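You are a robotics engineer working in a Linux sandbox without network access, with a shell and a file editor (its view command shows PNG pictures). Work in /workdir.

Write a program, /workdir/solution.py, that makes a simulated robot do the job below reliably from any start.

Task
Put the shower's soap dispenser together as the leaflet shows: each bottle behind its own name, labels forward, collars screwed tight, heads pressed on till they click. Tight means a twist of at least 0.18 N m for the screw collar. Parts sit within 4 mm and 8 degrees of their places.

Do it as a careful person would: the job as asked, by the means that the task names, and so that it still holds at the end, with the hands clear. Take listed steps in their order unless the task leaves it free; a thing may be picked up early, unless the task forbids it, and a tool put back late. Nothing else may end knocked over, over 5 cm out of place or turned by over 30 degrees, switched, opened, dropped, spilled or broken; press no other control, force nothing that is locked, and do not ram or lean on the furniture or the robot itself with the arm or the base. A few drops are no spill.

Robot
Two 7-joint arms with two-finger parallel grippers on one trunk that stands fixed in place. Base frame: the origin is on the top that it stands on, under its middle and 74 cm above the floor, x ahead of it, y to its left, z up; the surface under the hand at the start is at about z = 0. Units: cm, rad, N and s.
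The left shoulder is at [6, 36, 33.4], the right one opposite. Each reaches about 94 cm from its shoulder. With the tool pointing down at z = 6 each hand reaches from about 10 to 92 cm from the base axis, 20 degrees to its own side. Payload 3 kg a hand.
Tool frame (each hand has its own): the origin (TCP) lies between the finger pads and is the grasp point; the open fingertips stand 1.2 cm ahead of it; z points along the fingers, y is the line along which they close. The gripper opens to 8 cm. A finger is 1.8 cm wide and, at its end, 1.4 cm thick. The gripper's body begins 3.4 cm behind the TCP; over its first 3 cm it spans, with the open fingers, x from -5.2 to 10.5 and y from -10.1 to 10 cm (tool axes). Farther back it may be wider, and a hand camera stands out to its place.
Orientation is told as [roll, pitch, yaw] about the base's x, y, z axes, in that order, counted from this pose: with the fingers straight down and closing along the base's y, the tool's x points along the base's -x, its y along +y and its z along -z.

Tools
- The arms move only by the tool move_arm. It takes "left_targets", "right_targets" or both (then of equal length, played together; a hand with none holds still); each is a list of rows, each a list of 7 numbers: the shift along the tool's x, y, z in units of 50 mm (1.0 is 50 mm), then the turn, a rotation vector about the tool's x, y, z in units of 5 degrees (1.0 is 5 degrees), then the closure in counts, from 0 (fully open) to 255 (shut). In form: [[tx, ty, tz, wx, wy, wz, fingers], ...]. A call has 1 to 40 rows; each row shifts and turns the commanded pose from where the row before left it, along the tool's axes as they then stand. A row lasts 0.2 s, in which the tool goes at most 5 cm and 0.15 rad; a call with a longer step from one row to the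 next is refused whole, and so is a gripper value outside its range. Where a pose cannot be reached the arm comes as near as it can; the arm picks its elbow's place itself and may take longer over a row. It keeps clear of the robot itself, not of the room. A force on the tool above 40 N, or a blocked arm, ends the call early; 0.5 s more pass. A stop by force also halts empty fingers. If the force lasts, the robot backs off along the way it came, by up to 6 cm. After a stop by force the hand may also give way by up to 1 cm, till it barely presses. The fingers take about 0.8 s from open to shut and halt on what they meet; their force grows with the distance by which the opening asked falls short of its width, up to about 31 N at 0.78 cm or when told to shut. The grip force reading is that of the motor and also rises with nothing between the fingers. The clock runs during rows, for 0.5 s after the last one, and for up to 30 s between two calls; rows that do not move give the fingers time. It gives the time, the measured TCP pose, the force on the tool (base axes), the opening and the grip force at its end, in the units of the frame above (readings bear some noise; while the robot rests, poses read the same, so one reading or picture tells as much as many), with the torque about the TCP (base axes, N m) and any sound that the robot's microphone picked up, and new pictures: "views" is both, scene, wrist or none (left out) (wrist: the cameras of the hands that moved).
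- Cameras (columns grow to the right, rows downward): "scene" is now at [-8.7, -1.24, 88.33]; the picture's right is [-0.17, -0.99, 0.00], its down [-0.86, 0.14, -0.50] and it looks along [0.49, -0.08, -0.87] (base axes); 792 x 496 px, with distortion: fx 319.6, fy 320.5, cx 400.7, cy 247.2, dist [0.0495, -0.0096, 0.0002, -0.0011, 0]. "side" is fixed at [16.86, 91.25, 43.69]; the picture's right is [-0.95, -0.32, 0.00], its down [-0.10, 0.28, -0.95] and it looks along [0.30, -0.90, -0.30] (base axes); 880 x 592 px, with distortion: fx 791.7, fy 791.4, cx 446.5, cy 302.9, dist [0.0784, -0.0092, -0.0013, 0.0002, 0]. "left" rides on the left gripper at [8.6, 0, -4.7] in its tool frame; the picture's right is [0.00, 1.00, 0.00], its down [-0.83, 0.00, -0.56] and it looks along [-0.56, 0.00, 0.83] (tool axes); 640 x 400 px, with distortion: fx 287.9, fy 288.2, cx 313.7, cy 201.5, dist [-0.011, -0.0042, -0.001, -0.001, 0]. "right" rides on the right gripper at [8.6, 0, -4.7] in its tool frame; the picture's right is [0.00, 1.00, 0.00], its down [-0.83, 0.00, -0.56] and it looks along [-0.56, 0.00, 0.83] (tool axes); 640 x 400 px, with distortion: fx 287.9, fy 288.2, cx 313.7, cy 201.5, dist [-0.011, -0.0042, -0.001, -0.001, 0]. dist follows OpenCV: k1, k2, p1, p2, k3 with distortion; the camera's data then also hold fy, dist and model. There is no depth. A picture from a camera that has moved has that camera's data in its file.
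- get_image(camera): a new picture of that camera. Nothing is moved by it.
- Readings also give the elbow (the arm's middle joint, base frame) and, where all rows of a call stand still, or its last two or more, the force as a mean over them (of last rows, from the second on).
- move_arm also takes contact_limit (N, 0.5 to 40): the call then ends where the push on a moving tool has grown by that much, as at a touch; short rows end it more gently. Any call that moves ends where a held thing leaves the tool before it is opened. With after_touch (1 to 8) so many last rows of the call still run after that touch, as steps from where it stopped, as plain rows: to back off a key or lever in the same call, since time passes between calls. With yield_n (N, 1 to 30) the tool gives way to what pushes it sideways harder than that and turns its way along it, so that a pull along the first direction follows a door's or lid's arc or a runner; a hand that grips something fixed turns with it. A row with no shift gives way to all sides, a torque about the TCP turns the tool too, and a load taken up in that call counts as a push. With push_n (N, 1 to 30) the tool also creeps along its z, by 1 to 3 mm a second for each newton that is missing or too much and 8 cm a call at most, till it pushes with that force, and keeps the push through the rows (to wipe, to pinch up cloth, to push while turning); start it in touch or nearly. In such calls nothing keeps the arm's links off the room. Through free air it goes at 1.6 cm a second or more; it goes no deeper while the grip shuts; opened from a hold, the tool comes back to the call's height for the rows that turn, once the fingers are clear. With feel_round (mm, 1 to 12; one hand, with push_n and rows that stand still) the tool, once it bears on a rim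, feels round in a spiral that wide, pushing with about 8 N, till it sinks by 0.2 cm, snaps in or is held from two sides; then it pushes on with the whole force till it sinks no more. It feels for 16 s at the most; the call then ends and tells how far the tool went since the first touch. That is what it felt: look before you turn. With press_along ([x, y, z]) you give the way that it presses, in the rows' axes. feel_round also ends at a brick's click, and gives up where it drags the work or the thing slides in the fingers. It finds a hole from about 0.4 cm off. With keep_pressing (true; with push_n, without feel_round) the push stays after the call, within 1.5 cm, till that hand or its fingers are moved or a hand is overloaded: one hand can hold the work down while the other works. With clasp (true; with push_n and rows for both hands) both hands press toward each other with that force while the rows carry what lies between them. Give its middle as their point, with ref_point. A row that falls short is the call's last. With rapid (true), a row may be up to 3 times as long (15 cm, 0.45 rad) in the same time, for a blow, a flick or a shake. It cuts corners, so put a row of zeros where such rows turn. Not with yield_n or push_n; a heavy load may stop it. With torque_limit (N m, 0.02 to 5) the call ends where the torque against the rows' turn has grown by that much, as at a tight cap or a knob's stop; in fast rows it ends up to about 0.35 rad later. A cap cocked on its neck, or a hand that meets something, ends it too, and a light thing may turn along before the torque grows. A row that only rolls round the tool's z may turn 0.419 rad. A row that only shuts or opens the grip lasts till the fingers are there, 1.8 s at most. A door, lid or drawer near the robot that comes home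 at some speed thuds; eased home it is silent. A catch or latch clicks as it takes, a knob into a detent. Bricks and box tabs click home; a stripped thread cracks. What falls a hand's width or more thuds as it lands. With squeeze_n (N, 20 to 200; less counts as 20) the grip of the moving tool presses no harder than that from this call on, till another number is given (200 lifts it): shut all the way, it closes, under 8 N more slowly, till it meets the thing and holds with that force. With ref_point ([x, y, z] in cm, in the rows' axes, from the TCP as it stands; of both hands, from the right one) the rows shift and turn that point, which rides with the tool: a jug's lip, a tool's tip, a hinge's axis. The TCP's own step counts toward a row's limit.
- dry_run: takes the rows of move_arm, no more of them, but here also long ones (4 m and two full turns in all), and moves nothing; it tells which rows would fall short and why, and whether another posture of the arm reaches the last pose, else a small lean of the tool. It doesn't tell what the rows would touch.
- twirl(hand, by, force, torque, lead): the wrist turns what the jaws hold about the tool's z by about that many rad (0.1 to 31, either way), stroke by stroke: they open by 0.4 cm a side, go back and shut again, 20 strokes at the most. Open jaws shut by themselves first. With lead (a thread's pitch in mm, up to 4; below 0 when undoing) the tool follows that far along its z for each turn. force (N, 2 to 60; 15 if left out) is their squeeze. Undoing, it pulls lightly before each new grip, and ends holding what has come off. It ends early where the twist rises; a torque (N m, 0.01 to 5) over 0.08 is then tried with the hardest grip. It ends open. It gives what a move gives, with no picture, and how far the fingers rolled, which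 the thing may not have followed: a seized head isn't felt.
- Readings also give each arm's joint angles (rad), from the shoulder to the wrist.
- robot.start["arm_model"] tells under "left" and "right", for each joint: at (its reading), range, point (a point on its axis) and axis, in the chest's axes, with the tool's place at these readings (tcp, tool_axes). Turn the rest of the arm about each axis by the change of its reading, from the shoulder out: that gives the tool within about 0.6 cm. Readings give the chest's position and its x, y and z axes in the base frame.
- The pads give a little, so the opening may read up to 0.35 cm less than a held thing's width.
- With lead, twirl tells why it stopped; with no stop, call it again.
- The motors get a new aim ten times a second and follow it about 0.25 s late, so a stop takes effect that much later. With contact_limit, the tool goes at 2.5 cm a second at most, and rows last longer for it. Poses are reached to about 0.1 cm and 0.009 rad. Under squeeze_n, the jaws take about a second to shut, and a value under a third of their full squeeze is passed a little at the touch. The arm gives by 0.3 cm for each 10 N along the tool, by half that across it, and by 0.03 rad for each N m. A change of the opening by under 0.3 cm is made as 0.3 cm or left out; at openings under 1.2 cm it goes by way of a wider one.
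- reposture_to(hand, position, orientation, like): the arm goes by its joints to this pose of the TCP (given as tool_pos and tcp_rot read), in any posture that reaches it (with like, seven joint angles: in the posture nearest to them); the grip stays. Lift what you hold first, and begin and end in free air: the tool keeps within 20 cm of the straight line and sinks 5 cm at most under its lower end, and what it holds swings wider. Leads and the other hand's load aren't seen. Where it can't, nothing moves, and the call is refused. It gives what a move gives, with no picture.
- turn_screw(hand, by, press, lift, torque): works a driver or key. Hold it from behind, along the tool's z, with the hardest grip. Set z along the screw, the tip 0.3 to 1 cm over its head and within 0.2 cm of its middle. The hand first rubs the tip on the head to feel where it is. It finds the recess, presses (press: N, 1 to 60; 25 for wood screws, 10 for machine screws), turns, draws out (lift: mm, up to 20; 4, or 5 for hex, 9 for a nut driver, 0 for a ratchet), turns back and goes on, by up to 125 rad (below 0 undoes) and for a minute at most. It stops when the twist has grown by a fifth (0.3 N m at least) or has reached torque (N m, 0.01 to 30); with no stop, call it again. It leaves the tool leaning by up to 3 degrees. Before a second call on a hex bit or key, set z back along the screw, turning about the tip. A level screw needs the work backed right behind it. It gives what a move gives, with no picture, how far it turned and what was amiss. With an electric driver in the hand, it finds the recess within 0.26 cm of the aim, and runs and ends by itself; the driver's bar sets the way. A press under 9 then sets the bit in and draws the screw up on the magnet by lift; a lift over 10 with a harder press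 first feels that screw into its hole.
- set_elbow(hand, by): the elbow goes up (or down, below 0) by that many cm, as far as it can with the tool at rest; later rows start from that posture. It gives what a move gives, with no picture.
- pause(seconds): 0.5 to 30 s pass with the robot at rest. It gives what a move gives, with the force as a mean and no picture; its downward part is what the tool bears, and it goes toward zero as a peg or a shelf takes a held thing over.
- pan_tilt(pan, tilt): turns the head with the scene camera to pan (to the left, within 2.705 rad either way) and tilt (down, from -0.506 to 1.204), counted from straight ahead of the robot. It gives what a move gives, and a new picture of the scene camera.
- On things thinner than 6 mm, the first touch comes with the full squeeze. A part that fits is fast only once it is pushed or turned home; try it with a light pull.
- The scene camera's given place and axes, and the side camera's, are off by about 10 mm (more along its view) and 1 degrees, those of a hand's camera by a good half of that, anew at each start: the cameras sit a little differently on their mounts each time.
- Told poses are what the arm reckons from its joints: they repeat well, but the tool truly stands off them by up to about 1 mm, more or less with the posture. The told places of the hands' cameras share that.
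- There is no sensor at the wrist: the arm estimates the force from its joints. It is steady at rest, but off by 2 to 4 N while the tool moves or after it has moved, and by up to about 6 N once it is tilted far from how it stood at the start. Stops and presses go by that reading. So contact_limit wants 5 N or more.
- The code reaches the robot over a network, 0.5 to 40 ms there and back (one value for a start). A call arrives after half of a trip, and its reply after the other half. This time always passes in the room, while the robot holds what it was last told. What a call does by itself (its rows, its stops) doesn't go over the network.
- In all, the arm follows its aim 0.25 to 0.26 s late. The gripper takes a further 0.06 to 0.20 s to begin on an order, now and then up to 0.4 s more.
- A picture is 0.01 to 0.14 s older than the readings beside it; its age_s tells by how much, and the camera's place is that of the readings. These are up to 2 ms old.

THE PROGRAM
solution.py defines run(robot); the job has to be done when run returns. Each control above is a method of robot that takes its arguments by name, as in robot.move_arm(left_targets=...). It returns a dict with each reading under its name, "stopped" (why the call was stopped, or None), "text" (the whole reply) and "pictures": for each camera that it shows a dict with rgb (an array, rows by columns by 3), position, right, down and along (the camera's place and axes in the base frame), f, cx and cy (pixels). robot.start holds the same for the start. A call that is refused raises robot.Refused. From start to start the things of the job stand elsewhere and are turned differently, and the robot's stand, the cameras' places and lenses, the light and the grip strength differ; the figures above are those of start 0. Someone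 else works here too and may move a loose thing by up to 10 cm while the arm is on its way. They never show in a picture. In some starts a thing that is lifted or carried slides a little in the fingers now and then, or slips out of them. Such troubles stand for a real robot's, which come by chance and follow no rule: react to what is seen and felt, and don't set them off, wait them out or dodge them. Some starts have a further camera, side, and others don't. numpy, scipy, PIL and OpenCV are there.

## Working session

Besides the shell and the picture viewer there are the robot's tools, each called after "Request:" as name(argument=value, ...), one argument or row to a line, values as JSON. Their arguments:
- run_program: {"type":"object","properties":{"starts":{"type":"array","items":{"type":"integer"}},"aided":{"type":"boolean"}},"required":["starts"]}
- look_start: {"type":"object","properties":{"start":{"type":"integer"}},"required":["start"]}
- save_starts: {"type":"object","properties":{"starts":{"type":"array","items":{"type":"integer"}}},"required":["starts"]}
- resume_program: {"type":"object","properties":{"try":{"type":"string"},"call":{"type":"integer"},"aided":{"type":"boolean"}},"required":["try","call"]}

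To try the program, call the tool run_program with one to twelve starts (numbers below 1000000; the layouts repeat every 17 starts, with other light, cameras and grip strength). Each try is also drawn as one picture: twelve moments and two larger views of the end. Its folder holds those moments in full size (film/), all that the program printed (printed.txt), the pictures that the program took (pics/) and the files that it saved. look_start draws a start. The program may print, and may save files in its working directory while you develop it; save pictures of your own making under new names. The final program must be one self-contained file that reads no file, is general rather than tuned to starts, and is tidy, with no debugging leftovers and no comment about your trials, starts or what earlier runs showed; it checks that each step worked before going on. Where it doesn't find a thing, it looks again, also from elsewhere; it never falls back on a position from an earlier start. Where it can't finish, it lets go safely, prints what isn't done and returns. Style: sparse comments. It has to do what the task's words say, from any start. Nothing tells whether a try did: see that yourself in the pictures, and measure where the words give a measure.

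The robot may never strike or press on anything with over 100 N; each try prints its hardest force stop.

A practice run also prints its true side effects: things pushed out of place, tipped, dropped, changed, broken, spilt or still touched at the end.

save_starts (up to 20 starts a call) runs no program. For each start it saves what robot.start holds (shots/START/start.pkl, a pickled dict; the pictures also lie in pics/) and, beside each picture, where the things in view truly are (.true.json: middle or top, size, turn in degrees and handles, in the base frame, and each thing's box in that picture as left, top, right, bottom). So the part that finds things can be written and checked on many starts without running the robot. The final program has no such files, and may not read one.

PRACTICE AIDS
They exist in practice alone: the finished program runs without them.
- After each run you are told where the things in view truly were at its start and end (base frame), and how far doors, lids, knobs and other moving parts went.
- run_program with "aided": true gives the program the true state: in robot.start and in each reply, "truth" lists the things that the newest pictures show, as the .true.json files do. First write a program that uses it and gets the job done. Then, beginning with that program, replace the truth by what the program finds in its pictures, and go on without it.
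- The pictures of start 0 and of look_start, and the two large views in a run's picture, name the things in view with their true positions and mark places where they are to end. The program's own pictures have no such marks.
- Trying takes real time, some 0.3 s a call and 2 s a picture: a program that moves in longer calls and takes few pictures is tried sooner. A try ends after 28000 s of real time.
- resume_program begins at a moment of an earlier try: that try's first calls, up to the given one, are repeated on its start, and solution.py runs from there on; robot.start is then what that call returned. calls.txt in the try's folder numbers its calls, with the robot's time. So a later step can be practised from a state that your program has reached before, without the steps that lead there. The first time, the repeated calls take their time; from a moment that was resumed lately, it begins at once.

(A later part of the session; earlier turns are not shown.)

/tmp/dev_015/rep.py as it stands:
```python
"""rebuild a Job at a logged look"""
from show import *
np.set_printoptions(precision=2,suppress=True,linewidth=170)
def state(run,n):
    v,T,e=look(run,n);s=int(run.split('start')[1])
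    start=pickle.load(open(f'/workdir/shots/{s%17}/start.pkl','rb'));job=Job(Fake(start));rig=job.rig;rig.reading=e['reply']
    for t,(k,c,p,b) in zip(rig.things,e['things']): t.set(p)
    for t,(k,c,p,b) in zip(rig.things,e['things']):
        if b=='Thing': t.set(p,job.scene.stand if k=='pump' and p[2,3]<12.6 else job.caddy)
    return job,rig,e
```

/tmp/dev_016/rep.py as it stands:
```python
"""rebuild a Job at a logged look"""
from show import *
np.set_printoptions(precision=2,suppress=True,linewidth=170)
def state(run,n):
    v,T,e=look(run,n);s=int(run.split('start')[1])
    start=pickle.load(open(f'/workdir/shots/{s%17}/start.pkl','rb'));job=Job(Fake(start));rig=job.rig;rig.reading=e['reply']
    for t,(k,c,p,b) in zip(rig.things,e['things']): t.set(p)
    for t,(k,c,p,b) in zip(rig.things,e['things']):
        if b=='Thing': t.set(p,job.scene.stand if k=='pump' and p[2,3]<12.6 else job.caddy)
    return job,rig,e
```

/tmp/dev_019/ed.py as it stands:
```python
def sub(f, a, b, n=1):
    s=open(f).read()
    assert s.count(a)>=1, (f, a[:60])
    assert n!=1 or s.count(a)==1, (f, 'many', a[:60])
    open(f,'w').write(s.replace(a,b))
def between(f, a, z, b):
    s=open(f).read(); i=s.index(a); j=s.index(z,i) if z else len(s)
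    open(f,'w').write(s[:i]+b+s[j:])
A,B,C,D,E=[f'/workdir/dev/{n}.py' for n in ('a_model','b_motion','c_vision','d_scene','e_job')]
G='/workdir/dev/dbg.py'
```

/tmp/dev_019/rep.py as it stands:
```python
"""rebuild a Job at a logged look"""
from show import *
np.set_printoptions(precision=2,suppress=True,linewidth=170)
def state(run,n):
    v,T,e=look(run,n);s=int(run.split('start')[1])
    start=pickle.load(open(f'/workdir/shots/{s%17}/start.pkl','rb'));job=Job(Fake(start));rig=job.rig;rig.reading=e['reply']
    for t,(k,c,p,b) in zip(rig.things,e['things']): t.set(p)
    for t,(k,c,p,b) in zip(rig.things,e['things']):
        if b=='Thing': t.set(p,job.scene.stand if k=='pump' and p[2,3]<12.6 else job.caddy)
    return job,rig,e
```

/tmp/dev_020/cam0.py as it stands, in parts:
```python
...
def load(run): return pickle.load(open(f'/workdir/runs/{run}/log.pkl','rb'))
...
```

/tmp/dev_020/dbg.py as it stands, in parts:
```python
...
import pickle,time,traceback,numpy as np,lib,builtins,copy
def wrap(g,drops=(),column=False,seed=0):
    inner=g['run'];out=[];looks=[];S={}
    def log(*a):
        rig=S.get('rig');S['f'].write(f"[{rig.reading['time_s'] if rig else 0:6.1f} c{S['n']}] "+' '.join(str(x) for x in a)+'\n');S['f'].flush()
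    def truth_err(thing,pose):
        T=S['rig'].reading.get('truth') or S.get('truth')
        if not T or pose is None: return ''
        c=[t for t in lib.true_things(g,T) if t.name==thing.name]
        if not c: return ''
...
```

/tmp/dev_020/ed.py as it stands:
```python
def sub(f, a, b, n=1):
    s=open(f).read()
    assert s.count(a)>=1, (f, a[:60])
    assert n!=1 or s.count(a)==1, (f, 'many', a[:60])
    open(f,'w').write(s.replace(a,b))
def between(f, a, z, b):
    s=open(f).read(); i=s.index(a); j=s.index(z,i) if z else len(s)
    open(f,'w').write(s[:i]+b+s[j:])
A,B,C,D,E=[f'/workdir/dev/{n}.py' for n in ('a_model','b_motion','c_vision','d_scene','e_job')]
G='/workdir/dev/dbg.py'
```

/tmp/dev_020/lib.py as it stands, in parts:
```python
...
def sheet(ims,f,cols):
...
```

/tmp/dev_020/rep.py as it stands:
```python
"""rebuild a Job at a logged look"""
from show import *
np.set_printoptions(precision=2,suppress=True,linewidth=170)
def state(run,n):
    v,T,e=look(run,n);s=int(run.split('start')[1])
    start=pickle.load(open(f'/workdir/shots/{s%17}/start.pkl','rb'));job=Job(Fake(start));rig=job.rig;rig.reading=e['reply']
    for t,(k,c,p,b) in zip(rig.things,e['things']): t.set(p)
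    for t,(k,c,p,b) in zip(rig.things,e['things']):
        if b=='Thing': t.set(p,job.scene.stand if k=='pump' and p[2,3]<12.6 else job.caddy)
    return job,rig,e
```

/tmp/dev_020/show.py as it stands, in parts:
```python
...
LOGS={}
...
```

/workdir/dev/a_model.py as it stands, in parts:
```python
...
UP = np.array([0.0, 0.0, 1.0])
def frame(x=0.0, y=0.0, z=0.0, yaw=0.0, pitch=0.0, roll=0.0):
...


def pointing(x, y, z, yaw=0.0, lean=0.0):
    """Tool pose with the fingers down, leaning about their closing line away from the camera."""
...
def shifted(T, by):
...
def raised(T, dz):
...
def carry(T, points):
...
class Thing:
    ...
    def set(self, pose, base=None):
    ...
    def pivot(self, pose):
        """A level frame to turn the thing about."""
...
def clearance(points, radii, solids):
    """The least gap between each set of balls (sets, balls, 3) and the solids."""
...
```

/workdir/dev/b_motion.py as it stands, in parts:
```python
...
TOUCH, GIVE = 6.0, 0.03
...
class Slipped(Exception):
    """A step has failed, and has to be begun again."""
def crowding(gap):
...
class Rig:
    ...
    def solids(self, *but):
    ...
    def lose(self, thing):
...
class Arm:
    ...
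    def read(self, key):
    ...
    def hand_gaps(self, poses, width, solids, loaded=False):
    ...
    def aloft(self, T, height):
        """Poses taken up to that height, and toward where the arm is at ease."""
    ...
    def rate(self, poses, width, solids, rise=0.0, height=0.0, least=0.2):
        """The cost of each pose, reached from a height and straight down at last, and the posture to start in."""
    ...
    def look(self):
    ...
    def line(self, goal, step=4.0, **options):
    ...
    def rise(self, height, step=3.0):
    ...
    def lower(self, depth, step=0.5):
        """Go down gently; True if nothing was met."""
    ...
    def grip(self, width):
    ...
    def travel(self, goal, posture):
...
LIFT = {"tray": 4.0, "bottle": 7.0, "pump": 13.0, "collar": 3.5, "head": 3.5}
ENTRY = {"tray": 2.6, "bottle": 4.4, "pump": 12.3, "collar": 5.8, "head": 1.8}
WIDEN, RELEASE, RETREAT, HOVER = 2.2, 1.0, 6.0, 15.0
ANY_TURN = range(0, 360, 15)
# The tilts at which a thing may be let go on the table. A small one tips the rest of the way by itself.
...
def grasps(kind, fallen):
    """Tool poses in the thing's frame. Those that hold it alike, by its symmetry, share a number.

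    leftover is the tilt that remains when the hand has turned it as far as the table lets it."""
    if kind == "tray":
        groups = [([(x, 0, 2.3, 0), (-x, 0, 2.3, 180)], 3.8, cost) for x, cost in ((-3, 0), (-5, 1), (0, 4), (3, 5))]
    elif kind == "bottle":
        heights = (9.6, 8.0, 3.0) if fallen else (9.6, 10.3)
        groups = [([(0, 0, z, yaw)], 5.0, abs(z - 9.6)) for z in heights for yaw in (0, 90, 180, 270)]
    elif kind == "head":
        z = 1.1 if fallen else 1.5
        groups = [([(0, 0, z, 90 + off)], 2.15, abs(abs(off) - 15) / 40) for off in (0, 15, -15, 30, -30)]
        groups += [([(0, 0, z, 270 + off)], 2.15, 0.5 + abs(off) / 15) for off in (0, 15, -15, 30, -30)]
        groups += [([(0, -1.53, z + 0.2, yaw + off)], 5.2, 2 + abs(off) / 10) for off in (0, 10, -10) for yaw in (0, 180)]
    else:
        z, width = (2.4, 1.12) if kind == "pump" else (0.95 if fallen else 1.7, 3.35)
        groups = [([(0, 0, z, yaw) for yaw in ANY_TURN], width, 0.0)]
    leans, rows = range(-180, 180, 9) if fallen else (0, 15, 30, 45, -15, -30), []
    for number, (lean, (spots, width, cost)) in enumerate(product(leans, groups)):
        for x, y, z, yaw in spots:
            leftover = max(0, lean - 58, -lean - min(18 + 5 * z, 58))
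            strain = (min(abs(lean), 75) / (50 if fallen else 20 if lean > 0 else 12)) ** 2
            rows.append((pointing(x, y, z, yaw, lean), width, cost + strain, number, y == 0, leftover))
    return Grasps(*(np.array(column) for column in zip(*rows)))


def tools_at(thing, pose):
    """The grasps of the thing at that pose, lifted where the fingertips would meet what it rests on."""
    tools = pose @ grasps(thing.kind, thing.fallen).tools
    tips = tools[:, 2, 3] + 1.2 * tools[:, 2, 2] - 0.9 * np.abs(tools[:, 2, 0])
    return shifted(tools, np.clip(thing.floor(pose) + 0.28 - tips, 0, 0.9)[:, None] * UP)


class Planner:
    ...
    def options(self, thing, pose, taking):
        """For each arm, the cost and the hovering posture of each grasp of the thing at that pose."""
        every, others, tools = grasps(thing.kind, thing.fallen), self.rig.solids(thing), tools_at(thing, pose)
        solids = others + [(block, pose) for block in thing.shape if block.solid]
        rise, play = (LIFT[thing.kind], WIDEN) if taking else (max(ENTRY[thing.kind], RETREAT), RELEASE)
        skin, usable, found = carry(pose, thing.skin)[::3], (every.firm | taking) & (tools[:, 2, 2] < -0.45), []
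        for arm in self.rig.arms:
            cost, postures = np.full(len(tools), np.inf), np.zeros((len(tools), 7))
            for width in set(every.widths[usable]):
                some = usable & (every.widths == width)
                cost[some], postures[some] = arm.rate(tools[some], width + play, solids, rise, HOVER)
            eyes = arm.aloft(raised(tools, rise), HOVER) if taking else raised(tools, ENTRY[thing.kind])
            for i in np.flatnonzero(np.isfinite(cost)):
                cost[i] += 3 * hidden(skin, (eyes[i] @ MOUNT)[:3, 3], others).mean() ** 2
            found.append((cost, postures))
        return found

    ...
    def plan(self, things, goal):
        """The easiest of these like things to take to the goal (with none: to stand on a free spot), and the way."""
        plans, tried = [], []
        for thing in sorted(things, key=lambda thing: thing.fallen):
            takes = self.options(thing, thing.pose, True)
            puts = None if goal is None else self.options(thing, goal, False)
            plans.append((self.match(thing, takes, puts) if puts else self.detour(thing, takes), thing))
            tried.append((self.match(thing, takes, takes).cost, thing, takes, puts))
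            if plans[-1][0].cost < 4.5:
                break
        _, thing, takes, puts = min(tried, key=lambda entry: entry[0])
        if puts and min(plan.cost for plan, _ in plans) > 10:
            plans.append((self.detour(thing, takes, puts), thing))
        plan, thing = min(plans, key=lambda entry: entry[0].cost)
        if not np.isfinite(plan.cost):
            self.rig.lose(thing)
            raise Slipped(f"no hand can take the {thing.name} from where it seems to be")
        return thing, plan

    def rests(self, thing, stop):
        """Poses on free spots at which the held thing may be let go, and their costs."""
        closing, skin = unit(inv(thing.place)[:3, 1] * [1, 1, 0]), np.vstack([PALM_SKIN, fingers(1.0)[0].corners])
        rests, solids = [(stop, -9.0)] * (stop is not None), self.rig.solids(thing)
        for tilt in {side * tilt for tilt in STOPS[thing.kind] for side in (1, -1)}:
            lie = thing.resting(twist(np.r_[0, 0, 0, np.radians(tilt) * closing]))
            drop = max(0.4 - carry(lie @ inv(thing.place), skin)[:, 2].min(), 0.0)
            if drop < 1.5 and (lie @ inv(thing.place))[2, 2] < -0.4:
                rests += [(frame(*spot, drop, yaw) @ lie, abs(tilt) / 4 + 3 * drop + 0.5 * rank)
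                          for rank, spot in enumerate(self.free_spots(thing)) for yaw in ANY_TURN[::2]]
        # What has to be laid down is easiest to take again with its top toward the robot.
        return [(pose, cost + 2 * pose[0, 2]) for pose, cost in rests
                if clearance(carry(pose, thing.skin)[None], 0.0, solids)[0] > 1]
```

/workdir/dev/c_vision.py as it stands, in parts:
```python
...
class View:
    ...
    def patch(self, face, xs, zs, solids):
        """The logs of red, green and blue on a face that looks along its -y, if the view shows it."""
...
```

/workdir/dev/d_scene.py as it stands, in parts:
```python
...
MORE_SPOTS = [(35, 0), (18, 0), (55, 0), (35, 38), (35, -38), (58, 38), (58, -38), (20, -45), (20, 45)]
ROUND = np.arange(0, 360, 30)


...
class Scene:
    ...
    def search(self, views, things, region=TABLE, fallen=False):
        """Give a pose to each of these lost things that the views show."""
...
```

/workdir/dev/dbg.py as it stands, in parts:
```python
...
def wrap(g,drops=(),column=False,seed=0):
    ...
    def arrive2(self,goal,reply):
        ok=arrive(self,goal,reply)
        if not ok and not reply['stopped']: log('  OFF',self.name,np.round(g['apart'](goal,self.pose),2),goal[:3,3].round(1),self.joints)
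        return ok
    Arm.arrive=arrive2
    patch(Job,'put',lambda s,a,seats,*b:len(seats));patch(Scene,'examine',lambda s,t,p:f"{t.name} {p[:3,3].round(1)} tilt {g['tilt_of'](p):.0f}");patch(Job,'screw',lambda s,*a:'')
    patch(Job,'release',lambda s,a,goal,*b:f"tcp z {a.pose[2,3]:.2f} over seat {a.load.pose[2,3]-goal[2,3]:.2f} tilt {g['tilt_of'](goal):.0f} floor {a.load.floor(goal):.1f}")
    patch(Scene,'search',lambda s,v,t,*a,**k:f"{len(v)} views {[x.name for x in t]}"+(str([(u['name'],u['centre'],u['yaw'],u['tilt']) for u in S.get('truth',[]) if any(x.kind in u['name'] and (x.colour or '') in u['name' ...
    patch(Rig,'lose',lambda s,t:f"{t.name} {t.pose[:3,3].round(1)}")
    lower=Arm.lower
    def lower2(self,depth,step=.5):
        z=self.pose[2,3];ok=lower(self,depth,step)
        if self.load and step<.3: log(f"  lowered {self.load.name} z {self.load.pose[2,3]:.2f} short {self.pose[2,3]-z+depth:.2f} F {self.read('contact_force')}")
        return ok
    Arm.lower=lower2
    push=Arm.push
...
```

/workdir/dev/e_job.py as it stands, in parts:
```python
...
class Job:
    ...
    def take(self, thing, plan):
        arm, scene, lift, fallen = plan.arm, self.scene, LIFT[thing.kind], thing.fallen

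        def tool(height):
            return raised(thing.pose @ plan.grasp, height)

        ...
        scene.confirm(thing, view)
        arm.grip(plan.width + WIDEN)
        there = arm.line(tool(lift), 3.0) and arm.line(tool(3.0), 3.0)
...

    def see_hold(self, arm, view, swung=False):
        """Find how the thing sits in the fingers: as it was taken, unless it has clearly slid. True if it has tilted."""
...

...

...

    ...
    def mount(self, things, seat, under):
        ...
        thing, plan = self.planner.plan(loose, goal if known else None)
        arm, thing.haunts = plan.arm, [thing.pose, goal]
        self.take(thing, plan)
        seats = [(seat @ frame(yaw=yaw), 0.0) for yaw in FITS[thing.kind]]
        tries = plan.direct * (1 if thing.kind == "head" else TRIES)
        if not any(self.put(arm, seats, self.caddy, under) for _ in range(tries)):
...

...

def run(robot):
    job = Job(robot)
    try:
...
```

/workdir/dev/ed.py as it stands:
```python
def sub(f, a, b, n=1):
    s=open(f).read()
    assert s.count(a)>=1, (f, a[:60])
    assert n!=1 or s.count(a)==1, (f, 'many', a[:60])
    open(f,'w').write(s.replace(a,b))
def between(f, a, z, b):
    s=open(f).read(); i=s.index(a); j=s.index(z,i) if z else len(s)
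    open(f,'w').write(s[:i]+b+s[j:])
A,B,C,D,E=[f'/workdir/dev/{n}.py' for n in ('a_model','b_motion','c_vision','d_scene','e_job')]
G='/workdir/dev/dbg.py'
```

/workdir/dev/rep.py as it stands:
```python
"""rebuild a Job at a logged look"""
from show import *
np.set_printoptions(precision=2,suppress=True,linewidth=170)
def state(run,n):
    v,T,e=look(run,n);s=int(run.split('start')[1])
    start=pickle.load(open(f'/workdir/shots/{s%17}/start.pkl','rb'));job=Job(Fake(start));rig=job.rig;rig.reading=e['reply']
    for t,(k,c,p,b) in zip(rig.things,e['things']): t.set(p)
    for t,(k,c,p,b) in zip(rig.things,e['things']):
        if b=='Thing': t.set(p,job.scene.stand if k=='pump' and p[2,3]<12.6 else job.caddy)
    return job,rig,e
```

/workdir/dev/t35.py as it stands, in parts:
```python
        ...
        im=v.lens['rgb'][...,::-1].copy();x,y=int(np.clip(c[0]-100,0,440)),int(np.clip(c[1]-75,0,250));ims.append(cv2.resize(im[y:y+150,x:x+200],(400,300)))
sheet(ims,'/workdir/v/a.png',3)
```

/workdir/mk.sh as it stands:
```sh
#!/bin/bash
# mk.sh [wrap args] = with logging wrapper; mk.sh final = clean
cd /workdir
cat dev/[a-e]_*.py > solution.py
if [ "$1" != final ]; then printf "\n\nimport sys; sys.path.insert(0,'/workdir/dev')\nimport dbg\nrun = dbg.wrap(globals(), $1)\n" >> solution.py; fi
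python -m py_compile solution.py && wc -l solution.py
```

```bash
cd /workdir/dev && python t40.py 020_start7:39.3,-5.7,1:312:5 020_start12:43.3,-3.3,4.5:99:5; grep -A3 "DROP pump" ../runs/020_start9/log.txt | cut -c1-200; grep "> search" ../runs/020_start9/log.txt | tail -2 | cut -c1-300; grep "> search" ../runs/020_start10/log.txt | tail -1 | cut -c1-300;  grep "> search" ../runs/020_start14/log.txt | tail -1 | cut -c1-300; grep -A8 "PRINT the collar has slipped" ../runs/020_start3/log.txt | cut -c1-170 | head -40
```

```text
[ 510.6 c306] DROP pump [47.5  3.8 30.8] f 0.9
[ 512.2 c307]    move_arm right stopped: None heard: thud, thud [47.34, 3.95, 33.23] [-0.7, 1.7, 0.1] 1.72
[ 513.1 c308] > lose pump [47.6  3.9 30.9]
[ 514.1 c309] PRINT the pump has slipped out of the right hand
[ 760.3 c407] > search 2 views ['pump'][('dip pump', [44.5, -11.7, 8.8], -80.0, 0), ('dip pump', [45.5, -17.6, 8.8], -80.0, 0), ('dip pump', [39.5, 2.5, 2.7], 113.0, 109), ('pump head', [25.7, -1.4, 1.1], -56.0, 0), ('pump head', [20.6, -12.6, 1.1], 168.0, 0), ('pump head', [16.3, -21.3, 1.1], 54.0,
[ 776.7 c413] > search 3 views ['pump'][('dip pump', [44.5, -11.7, 8.8], -80.0, 0), ('dip pump', [45.5, -17.6, 8.8], -80.0, 0), ('dip pump', [39.5, 2.5, 2.7], 113.0, 109), ('pump head', [25.7, -1.4, 1.1], -56.0, 0), ('pump head', [20.6, -12.6, 1.1], 168.0, 0), ('pump head', [16.3, -21.3, 1.1], 54.0,
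[ 918.8 c470] > search 3 views ['head'][('pump head', [38.7, -1.3, 2.1], -151.0, 0), ('pump head', [13.4, -24.0, 1.1], -76.0, 0), ('pump head', [26.1, -38.8, 1.1], -89.0, 0)]
[ 737.4 c375] > search 2 views ['collar'][('screw collar', [31.1, 5.1, 1.7], -168.0, 90), ('screw collar', [31.6, -25.5, 1.0], 78.0, 0), ('screw collar', [34.8, -35.2, 1.0], 78.0, 0)]
[ 456.1 c256] PRINT the collar has slipped out of the left hand
[ 459.7 c259] > search 1 views ['collar'][('screw collar', [18.2, 1.0, 1.0], 16.0, 180), ('screw collar', [27.0, -11.4, 1.0], 87.0, 0), ('screw collar', [28.8, -24.9, 1.0
[ 459.7 c259]   FOUND collar centre [18.2  0.9  1. ] tilt 180
[ 459.7 c259] > examine collar [18.2  0.9  1.9] tilt 180
[ 480.1 c265] > search 3 views ['collar'][('screw collar', [18.2, 1.0, 1.0], 16.0, 180), ('screw collar', [27.0, -11.4, 1.0], 87.0, 0), ('screw collar', [28.8, -24.9, 1.0
[ 480.1 c265]   FOUND collar centre [18.2  1.   1. ] tilt 180
[ 480.1 c265] > take collar left cost 34.8 at [18.2  1.   1.9] lean 18 tilt 180 rel 162 w 3.35 direct False
[ 495.2 c268]     v67 follow collar s0.93 n93 moved 0.03/0.0 err -0.02 -0.04 1.90 yaw -0.0 tilt 180/180.0
[ 499.2 c272]     v68 follow collar s0.76 n115 moved 0.10/0.1 err -0.08 0.04 1.90 yaw -0.1 tilt 180/180.0
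--
[ 510.7 c280] PRINT the collar has slipped out of the left hand
[ 517.9 c283] > search 1 views ['collar'][('screw collar', [23.7, -6.1, 1.0], 45.0, 180), ('screw collar', [27.0, -11.4, 1.0], 87.0, 0), ('screw collar', [28.8, -24.9, 1.
[ 517.9 c283]   FOUND collar centre [23.7 -6.2  1. ] tilt 180
[ 517.9 c283] > examine collar [23.7 -6.2  1.9] tilt 180
[ 531.1 c289] > search 3 views ['collar'][('screw collar', [23.7, -6.1, 1.0], 45.0, 180), ('screw collar', [27.0, -11.4, 1.0], 87.0, 0), ('screw collar', [28.8, -24.9, 1.
[ 531.1 c289]   FOUND collar centre [23.7 -6.2  1. ] tilt 180
[ 531.1 c289] > take collar left cost 34.9 at [23.7 -6.2  1.9] lean 18 tilt 180 rel 162 w 3.35 direct False
[ 546.6 c292]     v74 follow collar s0.83 n93 moved 0.04/0.1 err 0.06 -0.09 1.90 yaw -0.1 tilt 180/180.0
[ 550.8 c296]     v75 follow collar s0.67 n115 moved 0.16/0.1 err -0.08 -0.04 1.90 yaw 0.0 tilt 180/180.0
```

View /workdir/v/a.png

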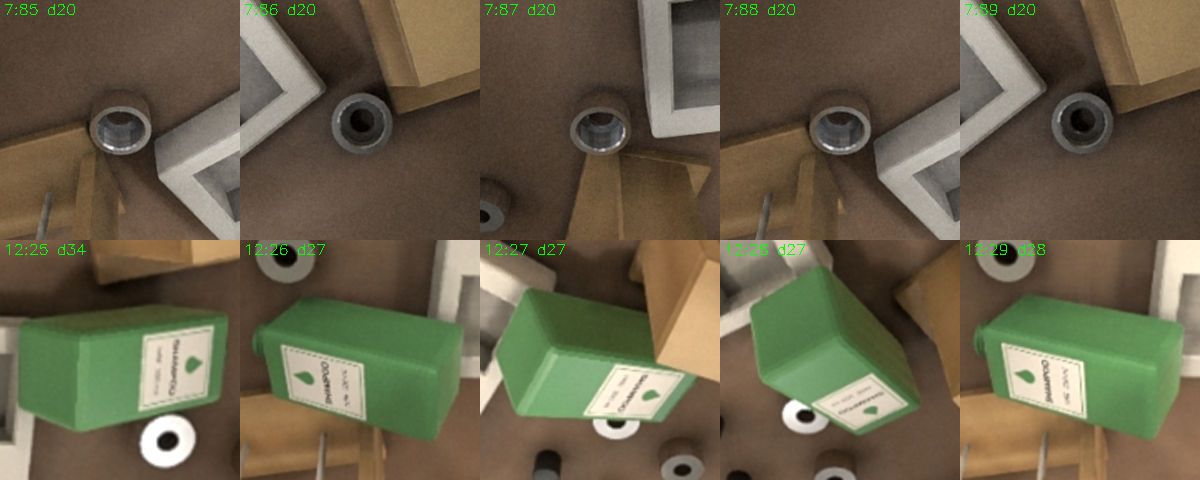

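```bash
cd /workdir && awk '/c265\] > take/,/> search/' runs/020_start3/log.txt | cut -c1-170 | head -14; echo ...; awk '/c289\] > take/,0' runs/020_start3/log.txt | cut -c1-170 | head -32; sed -n '273,281p' runs/020_start3/calls.txt | cut -c1-200
```

```text
[ 480.1 c265] > take collar left cost 34.8 at [18.2  1.   1.9] lean 18 tilt 180 rel 162 w 3.35 direct False
[ 495.2 c268]     v67 follow collar s0.93 n93 moved 0.03/0.0 err -0.02 -0.04 1.90 yaw -0.0 tilt 180/180.0
[ 499.2 c272]     v68 follow collar s0.76 n115 moved 0.10/0.1 err -0.08 0.04 1.90 yaw -0.1 tilt 180/180.0
[ 506.0 c278]     v69 turned collar s0.64 n125 moved 0.10/0.0 err -0.02 -0.02 1.95 yaw -0.1 tilt 180/180.0
[ 506.0 c278]     v69 turned collar s0.66 n126 moved 0.16/0.4 err 0.03 -0.09 1.98 yaw -0.1 tilt 180/179.6
[ 506.0 c278] > put 288
[ 509.6 c279]    move_arm left stopped:  row 2 (left hand): the held thing left the tool heard: None [18.06, 1.12, 14.04] [1.3, 0.4, -0.2] 0.0
[ 509.6 c279] > lose collar [18.1  1.1 14.3]
[ 510.7 c280] PRINT the collar has slipped out of the left hand
[ 517.9 c283] > search 1 views ['collar'][('screw collar', [23.7, -6.1, 1.0], 45.0, 180), ('screw collar', [27.0, -11.4, 1.0], 87.0, 0), ('screw collar', [28.8, -24.9, 1.
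...
[ 531.1 c289] > take collar left cost 34.9 at [23.7 -6.2  1.9] lean 18 tilt 180 rel 162 w 3.35 direct False
[ 546.6 c292]     v74 follow collar s0.83 n93 moved 0.04/0.1 err 0.06 -0.09 1.90 yaw -0.1 tilt 180/180.0
[ 550.8 c296]     v75 follow collar s0.67 n115 moved 0.16/0.1 err -0.08 -0.04 1.90 yaw 0.0 tilt 180/180.0
[ 557.2 c302]     v76 turned collar s0.56 n127 moved 0.06/0.0 err -0.16 -0.03 1.94 yaw 0.0 tilt 180/180.0
[ 557.2 c302] > put 288
[ 565.8 c305]     v77 turned collar s0.55 n126 moved 0.09/0.0 err 0.22 -0.92 2.69 yaw 0.4 tilt 110/110.1
[ 568.2 c307]     v78 turned collar s0.54 n126 moved 0.08/0.0 err 0.19 -0.86 2.70 yaw 0.2 tilt 110/109.9
[ 572.6 c310]    move_arm left stopped:  row 8 (left hand): TOUCH heard: None [25.22, 23.27, 2.0] [-0.9, 0.7, 1.1] 3.38
[ 572.6 c310]   lowered collar z 2.11 short 0.24 F [-0.9, 0.7, 1.1]
[ 573.6 c311]     v79 turned collar s0.47 n126 moved 0.10/0.0 err 0.27 -0.86 2.69 yaw 0.3 tilt 110/110.1
[ 573.6 c311] > release tcp z 2.00 over seat -0.11 tilt 110 floor 0.0
[ 576.3 c313] > lose collar [25.2 23.1  2.2]
[ 576.3 c313] PRINT the collar has been put down, to be taken anew
[ 576.3 c313] > examine collar [25.2 23.1  2.2] tilt 110
[ 603.1 c328] > search 3 views ['collar'][('screw collar', [25.6, 23.5, 1.7], -162.0, 90), ('screw collar', [27.0, -11.4, 1.0], 87.0, 0), ('screw collar', [28.8, -24.9, 1
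[ 608.6 c330] > search 1 views ['collar'][('screw collar', [25.6, 23.5, 1.7], -162.0, 90), ('screw collar', [27.0, -11.4, 1.0], 87.0, 0), ('screw collar', [28.8, -24.9, 1
[ 608.6 c330]   FOUND collar centre [26.9 -8.3  4.2] tilt 6
[ 608.6 c330] > examine collar [26.9 -8.2  3.2] tilt 6
[ 621.1 c336] > search 3 views ['collar'][('screw collar', [25.6, 23.5, 1.7], -162.0, 90), ('screw collar', [27.0, -11.4, 1.0], 87.0, 0), ('screw collar', [28.8, -24.9, 1
[ 635.6 c342] > search 2 views ['collar'][('screw collar', [25.6, 23.5, 1.7], -162.0, 90), ('screw collar', [27.0, -11.4, 1.0], 87.0, 0), ('screw collar', [28.8, -24.9, 1
[ 644.0 c346] > search 2 views ['collar'][('screw collar', [25.6, 23.5, 1.7], -162.0, 90), ('screw collar', [27.0, -11.4, 1.0], 87.0, 0), ('screw collar', [28.8, -24.9, 1
[ 644.0 c346]   FOUND collar centre [26.1 -9.4  5.3] tilt 90
[ 644.0 c346] > examine collar [ 26.4 -10.3   5.3] tilt 90
[ 659.5 c352] > search 3 views ['collar'][('screw collar', [25.6, 23.5, 1.7], -162.0, 90), ('screw collar', [27.0, -11.4, 1.0], 87.0, 0), ('screw collar', [28.8, -24.9, 1
[ 665.2 c354] > search 2 views ['collar'][('screw collar', [25.6, 23.5, 1.7], -162.0, 90), ('screw collar', [27.0, -11.4, 1.0], 87.0, 0), ('screw collar', [28.8, -24.9, 1
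[ 671.9 c356] > search 2 views ['collar'][('screw collar', [25.6, 23.5, 1.7], -162.0, 90), ('screw collar', [27.0, -11.4, 1.0], 87.0, 0), ('screw collar', [28.8, -24.9, 1
[ 671.9 c356]   FOUND collar centre [ 29.2 -22.8   5.3] tilt 90
[ 671.9 c356] > examine collar [ 29.1 -23.8   5.3] tilt 90
[ 688.0 c362] > search 3 views ['collar'][('screw collar', [25.6, 23.5, 1.7], -162.0, 90), ('screw collar', [27.0, -11.4, 1.0], 87.0, 0), ('screw collar', [28.8, -24.9, 1
[ 693.9 c364] > search 2 views ['collar'][('screw collar', [25.6, 23.5, 1.7], -162.0, 90), ('screw collar', [27.0, -11.4, 1.0], 87.0, 0), ('screw collar', [28.8, -24.9, 1
[ 702.7 c366] > search 2 views ['collar'][('screw collar', [25.6, 23.5, 1.7], -162.0, 90), ('screw collar', [27.0, -11.4, 1.0], 87.0, 0), ('screw collar', [28.8, -24.9, 1
[ 710.7 c368] > search 2 views ['collar'][('screw collar', [25.6, 23.5, 1.7], -162.0, 90), ('screw collar', [27.0, -11.4, 1.0], 87.0, 0), ('screw collar', [28.8, -24.9, 1
273 500.1 s move_arm
274 501.8 s move_arm
275 503.2 s move_arm
276 504.3 s move_arm
277 505.0 s move_arm
278 506.0 s move_arm
279 509.6 s move_arm
280 510.7 s move_arm
281 515.8 s reposture_to
```

```bash
cd /workdir/dev && cat > /tmp/e2.py <<'EOF'
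import sys; sys.path.insert(0,'/workdir/dev')
from ed import *
sub(B,"WIDEN, RELEASE, RETREAT, HOVER = 2.2, 1.0, 6.0, 15.0","RELEASE, RETREAT, HOVER, SHOVE = 1.0, 6.0, 15.0, 8.0")
sub(B,'''def tools_at(thing, pose):''','''def widening(thing):
    """By how much the fingers open beyond the thing's width to take it."""
    return 1.2 if thing.fallen else 2.2


def tools_at(thing, pose):''')
sub(B,"(LIFT[thing.kind], WIDEN) if taking","(LIFT[thing.kind], widening(thing)) if taking")
sub(B,'''        if not np.isfinite(plan.cost):
            self.rig.lose(thing)
            raise Slipped(f"no hand can take the {thing.name} from where it seems to be")
        return thing, plan
''','''        return thing, plan

    def shove(self, thing):
        """How shut fingertips best come down beside a thing and push it to where there is room."""
        skin, others, plans = carry(thing.pose, thing.skin), self.rig.solids(thing), []
        x, y, _ = middle = thing.pivot(thing.pose)[:3, 3]
        for heading, arm in product(ANY_TURN, self.rig.arms):
            way = frame(yaw=heading)[:3, 0]
            steps = np.outer(np.linspace(0.5, SHOVE, 6), way)
            room = clearance(skin + steps[:, None], 0.0, others)
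            tools = [pointing(x, y, skin[:, 2].min() + 1.9, heading + yaw, lean) for yaw in ROUND for lean in (0, 20, 40, -20)]
            tools = shifted(np.array(tools), -way * (((middle - skin) @ way).max() + 2.0))
            tools = tools[np.min([arm.hand_gaps(shifted(tools, step), 0.0, others) for step in steps], 0) > 0.1]
            if room.min() > min(room[0], 0) - 0.3 and len(tools):
                costs, postures = arm.rate(tools, 0.0, self.rig.solids(), RETREAT, HOVER, least=0.1)
                costs += 0.1 * np.linalg.norm(middle + steps[-1] - (35, 0, 0)) - 2 * min(room[-1], 6)
                plans.append((costs.min(), arm, tools[costs.argmin()], postures[costs.argmin()], steps[-1]))
        return min([plan for plan in plans if np.isfinite(plan[0])], key=lambda plan: plan[0], default=None)
''')
sub(B,"ANY_TURN = range(0, 360, 15)","ANY_TURN, ROUND = range(0, 360, 15), np.arange(0, 360, 30)")
sub(D,"ROUND = np.arange(0, 360, 30)\n","")
sub(E,"        arm, scene, lift, fallen = plan.arm, self.scene, LIFT[thing.kind], thing.fallen\n","        arm, scene, lift, fallen = plan.arm, self.scene, LIFT[thing.kind], thing.fallen\n        opening = plan.width + widening(thing)\n")
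sub(E,"arm.grip(plan.width + WIDEN)","arm.grip(opening)",2)
sub(E,'''    def see_hold(self''','''    def shove(self, thing):
        """Push a thing that no hand can take out into the open, and have it looked for anew."""
        plan = None if thing.base else self.planner.shove(thing)
        if plan:
            _, arm, tool, posture, way = plan
            arm.setbacks.append(tool)
            arm.grip(0.0)
            arm.travel(arm.aloft(raised(tool, RETREAT), HOVER), posture)
            if arm.line(raised(tool, RETREAT), 3.0) and arm.lower(RETREAT):
                arm.line(shifted(tool, way), 0.5, contact_limit=TOUCH)
                thing.set(shifted(thing.pose, 0.8 * (arm.pose - tool)[:3, 3]))
            arm.rise(RETREAT)
        self.rig.lose(thing)
        raise Slipped(f"no hand could take the {thing.name} from where it was")

    def see_hold(self''')
sub(E,'''        arm, thing.haunts = plan.arm, [thing.pose, goal]
''','''        arm, thing.haunts = plan.arm, [thing.pose, goal]
        if not np.isfinite(plan.cost):
            self.shove(thing)
''')
sub(G,"    patch(Rig,'lose'","    patch(Job,'shove',lambda s,t:f\"{t.name} {t.pose[:3,3].round(1)}\")\n    patch(Rig,'lose'")
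EOF
python /tmp/e2.py; cat > t45.py <<'EOF'
from rep import *
for run,kind,c,pose in (('020_start7','collar',312,frame(39.3,-5.7,1.9,roll=180)),('020_start12','bottle',106,None),('020_start10','head',379,frame(38.7,-1.3,1.0,-151)@frame(y=1.5))):
    look(run,0);n=[i for i,e in enumerate(LOGS[run]) if e['call']>=c][0];job,rig,e=state(run,n)
    if pose is None:
        th=job.scene.bottles['green'];v=[look(run,i)[0] for i in range(n-3,n)];th.set(None);job.scene.search(v,[th],(35,52,-12,5),True);pose=th.pose
    else: th=getattr(job.scene,kind+'s')[0]
    th.set(pose);t=time.time();_,p=job.planner.plan([th],job.caddy.pose@frame(0,2.81,{'bottle':1,'collar':12.7,'head':16.45}[kind]));print(run,'plan',p.cost,p.direct,time.time()-t)
    t=time.time();s=job.planner.shove(th);print(s and (s[0],s[1].name,s[2][:3,3],s[2][:3,2],s[4]),time.time()-t)
EOF
python t45.py
```

```text
020_start7 plan inf True 3.670471668243408
None 11.471639156341553
020_start12 plan inf True 1.4521551132202148
None 15.887258052825928
020_start10 plan inf True 35.48096036911011
None 10.526080846786499
```

```bash
cd /workdir/dev && cat > t46.py <<'EOF'
from rep import *
import matplotlib; matplotlib.use('Agg'); import matplotlib.pyplot as plt
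fig,ax=plt.subplots(1,3,figsize=(15,5))
for a,(run,kind,c,pose) in zip(ax,(('020_start7','collar',312,frame(39.3,-5.7,1.9,roll=180)),('020_start12','bottle',106,None),('020_start10','head',379,frame(38.7,-1.3,1.0,-151)@frame(y=1.5)))):
    look(run,0);n=[i for i,e in enumerate(LOGS[run]) if e['call']>=c][0];job,rig,e=state(run,n)
    if pose is None:
        th=job.scene.bottles['green'];v=[look(run,i)[0] for i in range(n-3,n)];th.set(None);job.scene.search(v,[th],(35,52,-12,5),True);pose=th.pose
    else: th=getattr(job.scene,kind+'s')[0]
    th.set(pose)
    for t in rig.things:
        for b,T in t.solids():
            p=carry(T,b.corners)[:,:2].astype(np.float32);h=cv2.convexHull(p)[:,0];a.fill(*h.T,alpha=.3,color='r' if t is th else 'b')
    a.set_aspect('equal');a.set_xlim(20,65);a.set_ylim(-25,20)
    skin,others=carry(th.pose,th.skin),rig.solids(th);x,y,_=middle=th.pivot(th.pose)[:3,3];arm=rig.arms[0]
    for heading in range(0,360,30):
        way = frame(yaw=heading)[:3, 0];steps = np.outer(np.linspace(0.5, SHOVE, 6), way);room = clearance(skin + steps[:, None], 0.0, others)
        tools = [pointing(x, y, skin[:, 2].min() + 1.9, heading + yaw, lean) for yaw in ROUND for lean in (0, 20, 40, -20)]
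        tools = shifted(np.array(tools), -way * (((middle - skin) @ way).max() + 2.0))
        g=np.min([arm.hand_gaps(shifted(tools, step), 0.0, others) for step in steps], 0)
        if room.min()>-.6: print(run,heading,room.round(1),g.max().round(1),arm.hand_gaps(tools,0.,rig.solids()).max().round(1))
plt.tight_layout();plt.savefig('/workdir/v/a.png',dpi=70)
EOF
python t46.py
```

```text
Traceback (most recent call last):
  File "/workdir/dev/t46.py", line 2, in <module>
    import matplotlib; matplotlib.use('Agg'); import matplotlib.pyplot as plt
    ^^^^^^^^^^^^^^^^^
ModuleNotFoundError: No module named 'matplotlib'
```

View /workdir/v/a.png

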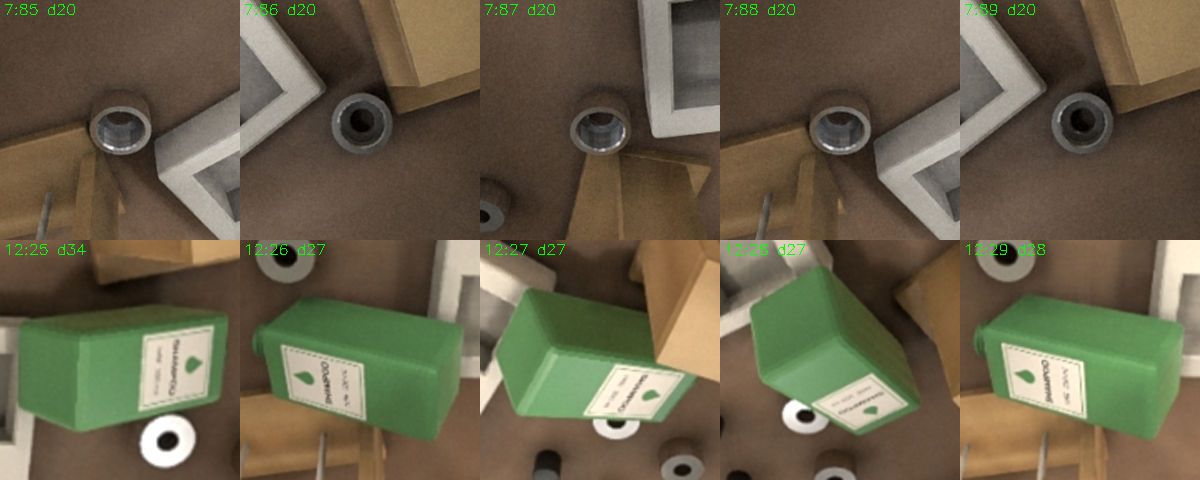

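```bash
cd /workdir/dev && cat >> rep.py <<'EOF'
def topmap(rig,th,box=(20,65,-25,20),S=10,extra=()):
    im=np.full(((box[1]-box[0])*S,(box[3]-box[2])*S,3),255,np.uint8)
    for t,sol in [(t,t.solids()) for t in rig.things]+[(None,extra)]:
        for b,T in sol:
            p=carry(T,b.corners);h=cv2.convexHull(np.c_[(box[3]-p[:,1])*S,(box[1]-p[:,0])*S].astype(np.int32))
            cv2.polylines(im,[h],True,(0,0,255) if t is th else (0,160,0) if t is None else (255-int(p[:,2].max()*13).__and__(255),80,0),1)
    return im
EOF
python - <<'EOF'
s=open('t46.py').read()
s=s.replace("import matplotlib; matplotlib.use('Agg'); import matplotlib.pyplot as plt\nfig,ax=plt.subplots(1,3,figsize=(15,5))","ax=range(3);ims=[]")
i=s.index("    for t in rig.things:");j=s.index("    skin,others")
s=s[:i]+"    ims.append(topmap(rig,th))\n"+s[j:]
s=s.replace("plt.tight_layout();plt.savefig('/workdir/v/a.png',dpi=70)","sheet(ims,'/workdir/v/a.png',3)")
open('t46.py','w').write(s)
EOF
python t46.py
```

```text
020_start7 0 [-0.2 -0.4 -0.5 -0.4 -0.3 -0. ] -0.5 0.7
020_start7 150 [0.3 1.1 1.6 2.2 2.8 3.4] -0.5 -0.5
020_start7 180 [0.  0.6 2.1 3.6 5.1 6.5] -0.5 -0.5
020_start7 210 [-0.   0.5  1.6  2.9  3.7  2.6] -0.5 -0.2
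020_start7 240 [-0.  -0.   0.4  1.2  1.3  0. ] -1.4 -1.5
020_start7 270 [-0.  -0.  -0.1 -0.1 -0.1 -0.1] -0.7 -1.0
020_start7 300 [-0.  -0.  -0.3 -0.1 -0.1 -0.1] -0.5 0.5
020_start7 330 [-0.  -0.5 -0.5 -0.3 -0.3 -0.2] -0.5 1.5
020_start12 0 [ 0.2 -0.3 -0.4 -0.4 -0.5 -0.4] -0.3 -0.5
020_start12 30 [ 0.2 -0.2 -0.4 -0.4 -0.5 -0.5] -0.7 -0.8
020_start12 270 [0.2 0.8 1.4 1.3 1.4 1.8] -1.5 -1.5
020_start12 300 [ 0.2  0.8  0.4 -0.  -0.4 -0.4] -1.5 -1.5
020_start12 330 [ 0.2  0.1 -0.4 -0.4 -0.5 -0.5] -0.5 -1.1
```

View /workdir/v/a.png

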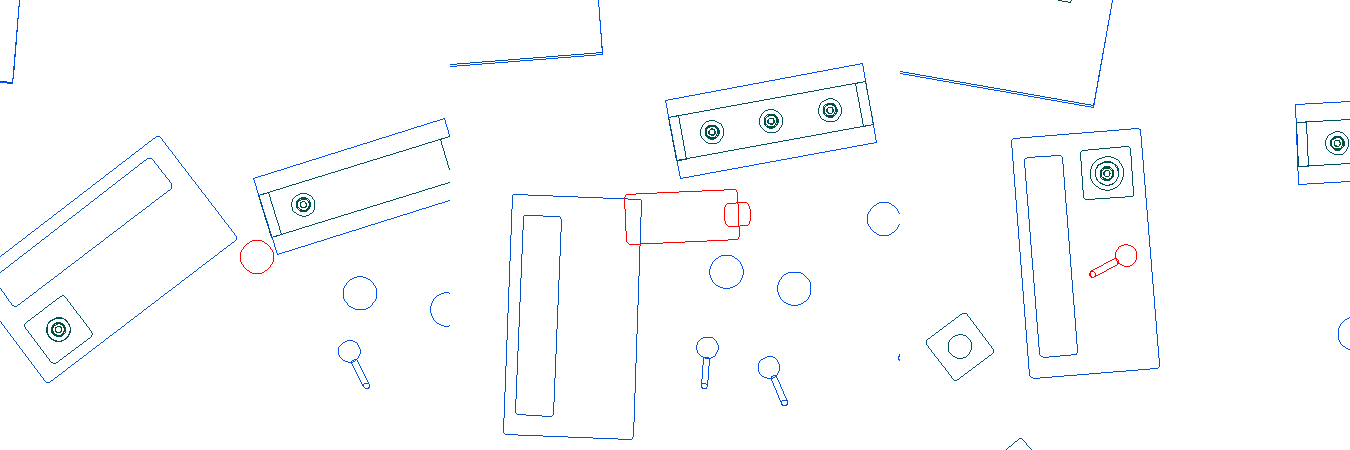

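```bash
cd /workdir/dev && cat > /tmp/e3.py <<'EOF'
import sys; sys.path.insert(0,'/workdir/dev')
from ed import *
sub(B,"RELEASE, RETREAT, HOVER, SHOVE = 1.0, 6.0, 15.0, 8.0","RELEASE, RETREAT, HOVER, DRAG = 1.0, 6.0, 15.0, 7.0")
sub(B,"heights = (9.6, 8.0, 3.0) if fallen else (9.6, 10.3)","heights = (9.6, 8.0, 5.5, 3.0, 1.3) if fallen else (9.6, 10.3)")
between(B,"    def shove(self","    def rests(",'''    def drag(self, thing):
        """How shut fingertips best come down on a thing and draw it out to where there is room."""
        skin, others, plans = carry(thing.pose, thing.skin), self.rig.solids(thing), []
        middle = carry(thing.pose, thing.shape[0].pose[:3, 3])
        column = middle + np.outer(np.arange(0, 8, 0.1), UP)
        top = column[(clearance(column[:, None], 0.0, thing.solids()) > 0).argmax()]
        tools = np.array([pointing(*top, yaw, lean) @ frame(z=-1.2) for yaw in ANY_TURN for lean in (0, 15, 30, 45, -15, -30)])
        for arm in self.rig.arms:
            costs, postures = arm.rate(tools, 0.0, others, RETREAT, HOVER, least=0.1)
            costs += 10 * (1 + tools[:, 2, 2])
            for heading in ANY_TURN:
                steps = np.outer(np.linspace(0.5, DRAG, 5), frame(yaw=heading)[:3, 0])
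                room = clearance(skin + steps[:, None], 0.0, others)
                gaps = np.min([arm.hand_gaps(shifted(tools, step), 0.0, others) for step in steps], 0)
                total = costs + crowding(gaps) - 2 * min(room[-1], 6) - 20 * min(room.min(), 0)
                plans.append((total.min(), arm, tools[total.argmin()], postures[total.argmin()], steps[-1]))
        return min(plans, key=lambda plan: plan[0])

''')
between(E,"    def shove(self","    def see_hold(",'''    def drag(self, thing):
        """Draw a thing that no hand can take out into the open, and have it looked for anew."""
        cost, arm, tool, posture, way = self.planner.drag(thing)
        if np.isfinite(cost) and not thing.base:
            arm.setbacks.append(tool)
            arm.grip(0.0)
            arm.travel(arm.aloft(raised(tool, RETREAT), HOVER), posture)
            if arm.line(raised(tool, 2.5), 2.0) and not arm.lower(3.2, 0.3):
                arm.line(shifted(arm.pose, way - 0.1 * UP), 0.4, contact_limit=20.0)
                thing.set(shifted(thing.pose, 0.7 * (arm.pose - tool)[:3, 3] * [1, 1, 0]))
            arm.rise(RETREAT)
        self.rig.lose(thing)
        raise Slipped(f"no hand could take the {thing.name} from where it was")

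''')
sub(E,"self.shove(thing)","self.drag(thing)")
sub(G,"patch(Job,'shove'","patch(Job,'drag'")
sub(G,"def wrap(g,drops=(),column=False,seed=0):","def wrap(g,drops=(),column=False,seed=0,resume=None):")
sub(G,"    def run(robot):\n","""    if resume:
        rn,n,code=resume;RL=pickle.load(open(f'/workdir/runs/{rn}/log.pkl','rb'));st=pickle.load(open(f'/workdir/shots/{int(rn.split("start")[1])%17}/start.pkl','rb'))
        def again(self):
            sc=self.scene;e=RL[n];rig=self.rig
            for a in rig.arms: a.fix=[x for x in RL[:n+1] if x['hand']==a.name][-1]['fix'];a.closure=int(255*(1-min(a.width,8)/8))
            if len(e['things'])<len(rig.things): rig.things.remove(sc.leaflet)
            for t,(k,c,p,b) in zip(rig.things,e['things']): t.set(p)
            for t,(k,c,p,b) in zip(rig.things,e['things']):
                if b=='Thing': t.set(p,sc.stand if k=='pump' and p[2,3]<12.6 else sc.caddy)
            sc.order=list(g['COLOURS']);sc.faced=set(b for b in sc.bottles.values() if b.pose is not None and not b.fallen)
            exec(code,dict(g,self=self,sc=sc,rig=rig,log=log));log('RESUME DONE')
        Job.run=again
    def run(robot):
        if resume:
            for k in st: robot.start.setdefault(k,st[k])
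""")
EOF
python /tmp/e3.py; sed -i "s/planner.shove/planner.drag/; s/,('020_start10'.*))):/):/" t45.py; python t45.py; python - <<'EOF'
import pickle
L=pickle.load(open('/workdir/runs/020_start7/log.pkl','rb'))
print([(i,e['call']) for i,e in enumerate(L) if 300<e['call']<330]); print([(k,None if p is None else p[:3,3].round(1),b) for k,c,p,b in L[85]['things']])
EOF
grep -n "c312\]" ../runs/020_start7/log.txt | cut -c1-120;  sed -n 1,2p ../runs/020_start7/calls.txt
```

```text
020_start7 plan inf True 3.4776668548583984
(np.float64(-5.592229262710417), 'left', array([38.57, -6.12,  2.8 ]), array([ 0.61,  0.35, -0.71]), array([-7.,  0.,  0.])) 29.076935052871704
020_start12 plan 34.856739243185004 False 2.3326778411865234
(np.float64(-2.3279338321157272), 'left', array([43.01, -3.31,  8.43]), array([ 0.25,  0.07, -0.97]), array([-0., -7.,  0.])) 45.615235567092896
[(81, 301), (82, 303), (83, 307), (84, 311), (85, 315), (86, 319), (87, 323), (88, 327)]
[('caddy', array([39.1,  9.7,  0. ]), 'NoneType'), ('leaflet', array([67.8, 39. ,  0. ]), 'NoneType'), ('stand', array([ 46.3, -16.1,   0. ]), 'NoneType'), ('bottle', array([49.5, 43. ,  0. ]), 'NoneType'), ('bottle', array([25.9, 29. ,  0. ]), 'NoneType'), ('bottle', array([32. , 14.1,  1. ]), 'Thing'), ('tray', array([41.8, 11.8,  2.8]), 'Thing'), ('pump', array([47.9, 34.7,  1.3]), 'NoneType'), ('pump', array([32. , 14.1, 13.2]), 'Thing'), ('pump', array([ 44.5, -10.3,  12.2]), 'Thing'), ('collar', None, 'NoneType'), ('collar', array([ 35.7, -16. ,   0. ]), 'NoneType'), ('collar', array([ 34.1, -24.7,   0. ]), 'NoneType'), ('head', array([17.2, -3.3,  0. ]), 'NoneType'), ('head', array([14.9, -8.6,  0. ]), 'NoneType'), ('head', array([ 29.9, -15. ,   0. ]), 'NoneType')]
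1 2.8 s reposture_to
2 5.6 s reposture_to
```

```bash
cd /workdir/dev && cat > /tmp/e4.py <<'EOF'
import sys; sys.path.insert(0,'/workdir/dev')
from ed import *
between(B,"        for arm in self.rig.arms:\n            costs, postures = arm.rate(tools, 0.0, others","    def rests(",'''        paths = [np.outer(np.linspace(0.5, DRAG, 5), frame(yaw=heading)[:3, 0]) for heading in ANY_TURN]
        rooms = np.array([clearance(skin + path[:, None], 0.0, others) for path in paths])
        merits = 2 * np.minimum(rooms[:, -1], 6) + 20 * np.minimum(rooms.min(1), 0)
        for arm in self.rig.arms:
            costs, postures = arm.rate(tools, 0.0, others, RETREAT, HOVER, least=0.1)
            costs += 10 * (1 + tools[:, 2, 2])
            for i, k in product(np.argsort(costs)[:8], np.argsort(-merits)[:6]):
                gap = arm.hand_gaps(np.array([shifted(tools[i], step) for step in paths[k]]), 0.0, others).min()
                plans.append((costs[i] + crowding(gap) - merits[k], arm, tools[i], postures[i], paths[k][-1]))
        return min(plans, key=lambda plan: plan[0])

''')
EOF
python /tmp/e4.py; python t45.py; cd ..; ./mk.sh "resume=('020_start7',85,'rig.last_seen[sc.collars[0]]=frame(39.3,-5.7,1.9,roll=180);b=[x for x in sc.bottles.values() if x.base][0];self.fit_on(sc.collars[:1],*b.place[:2,3],COLLAR_START,b)')"
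```

```text
020_start7 plan inf True 4.116530418395996
(np.float64(-5.592229262710417), 'left', array([38.57, -6.12,  2.8 ]), array([ 0.61,  0.35, -0.71]), array([-7.,  0.,  0.])) 1.3981099128723145
020_start12 plan 34.856739243185004 False 2.657560348510742
(np.float64(-2.3279338321157272), 'left', array([43.01, -3.31,  8.43]), array([ 0.25,  0.07, -0.97]), array([-0., -7.,  0.])) 2.2527403831481934
1665 solution.py
```

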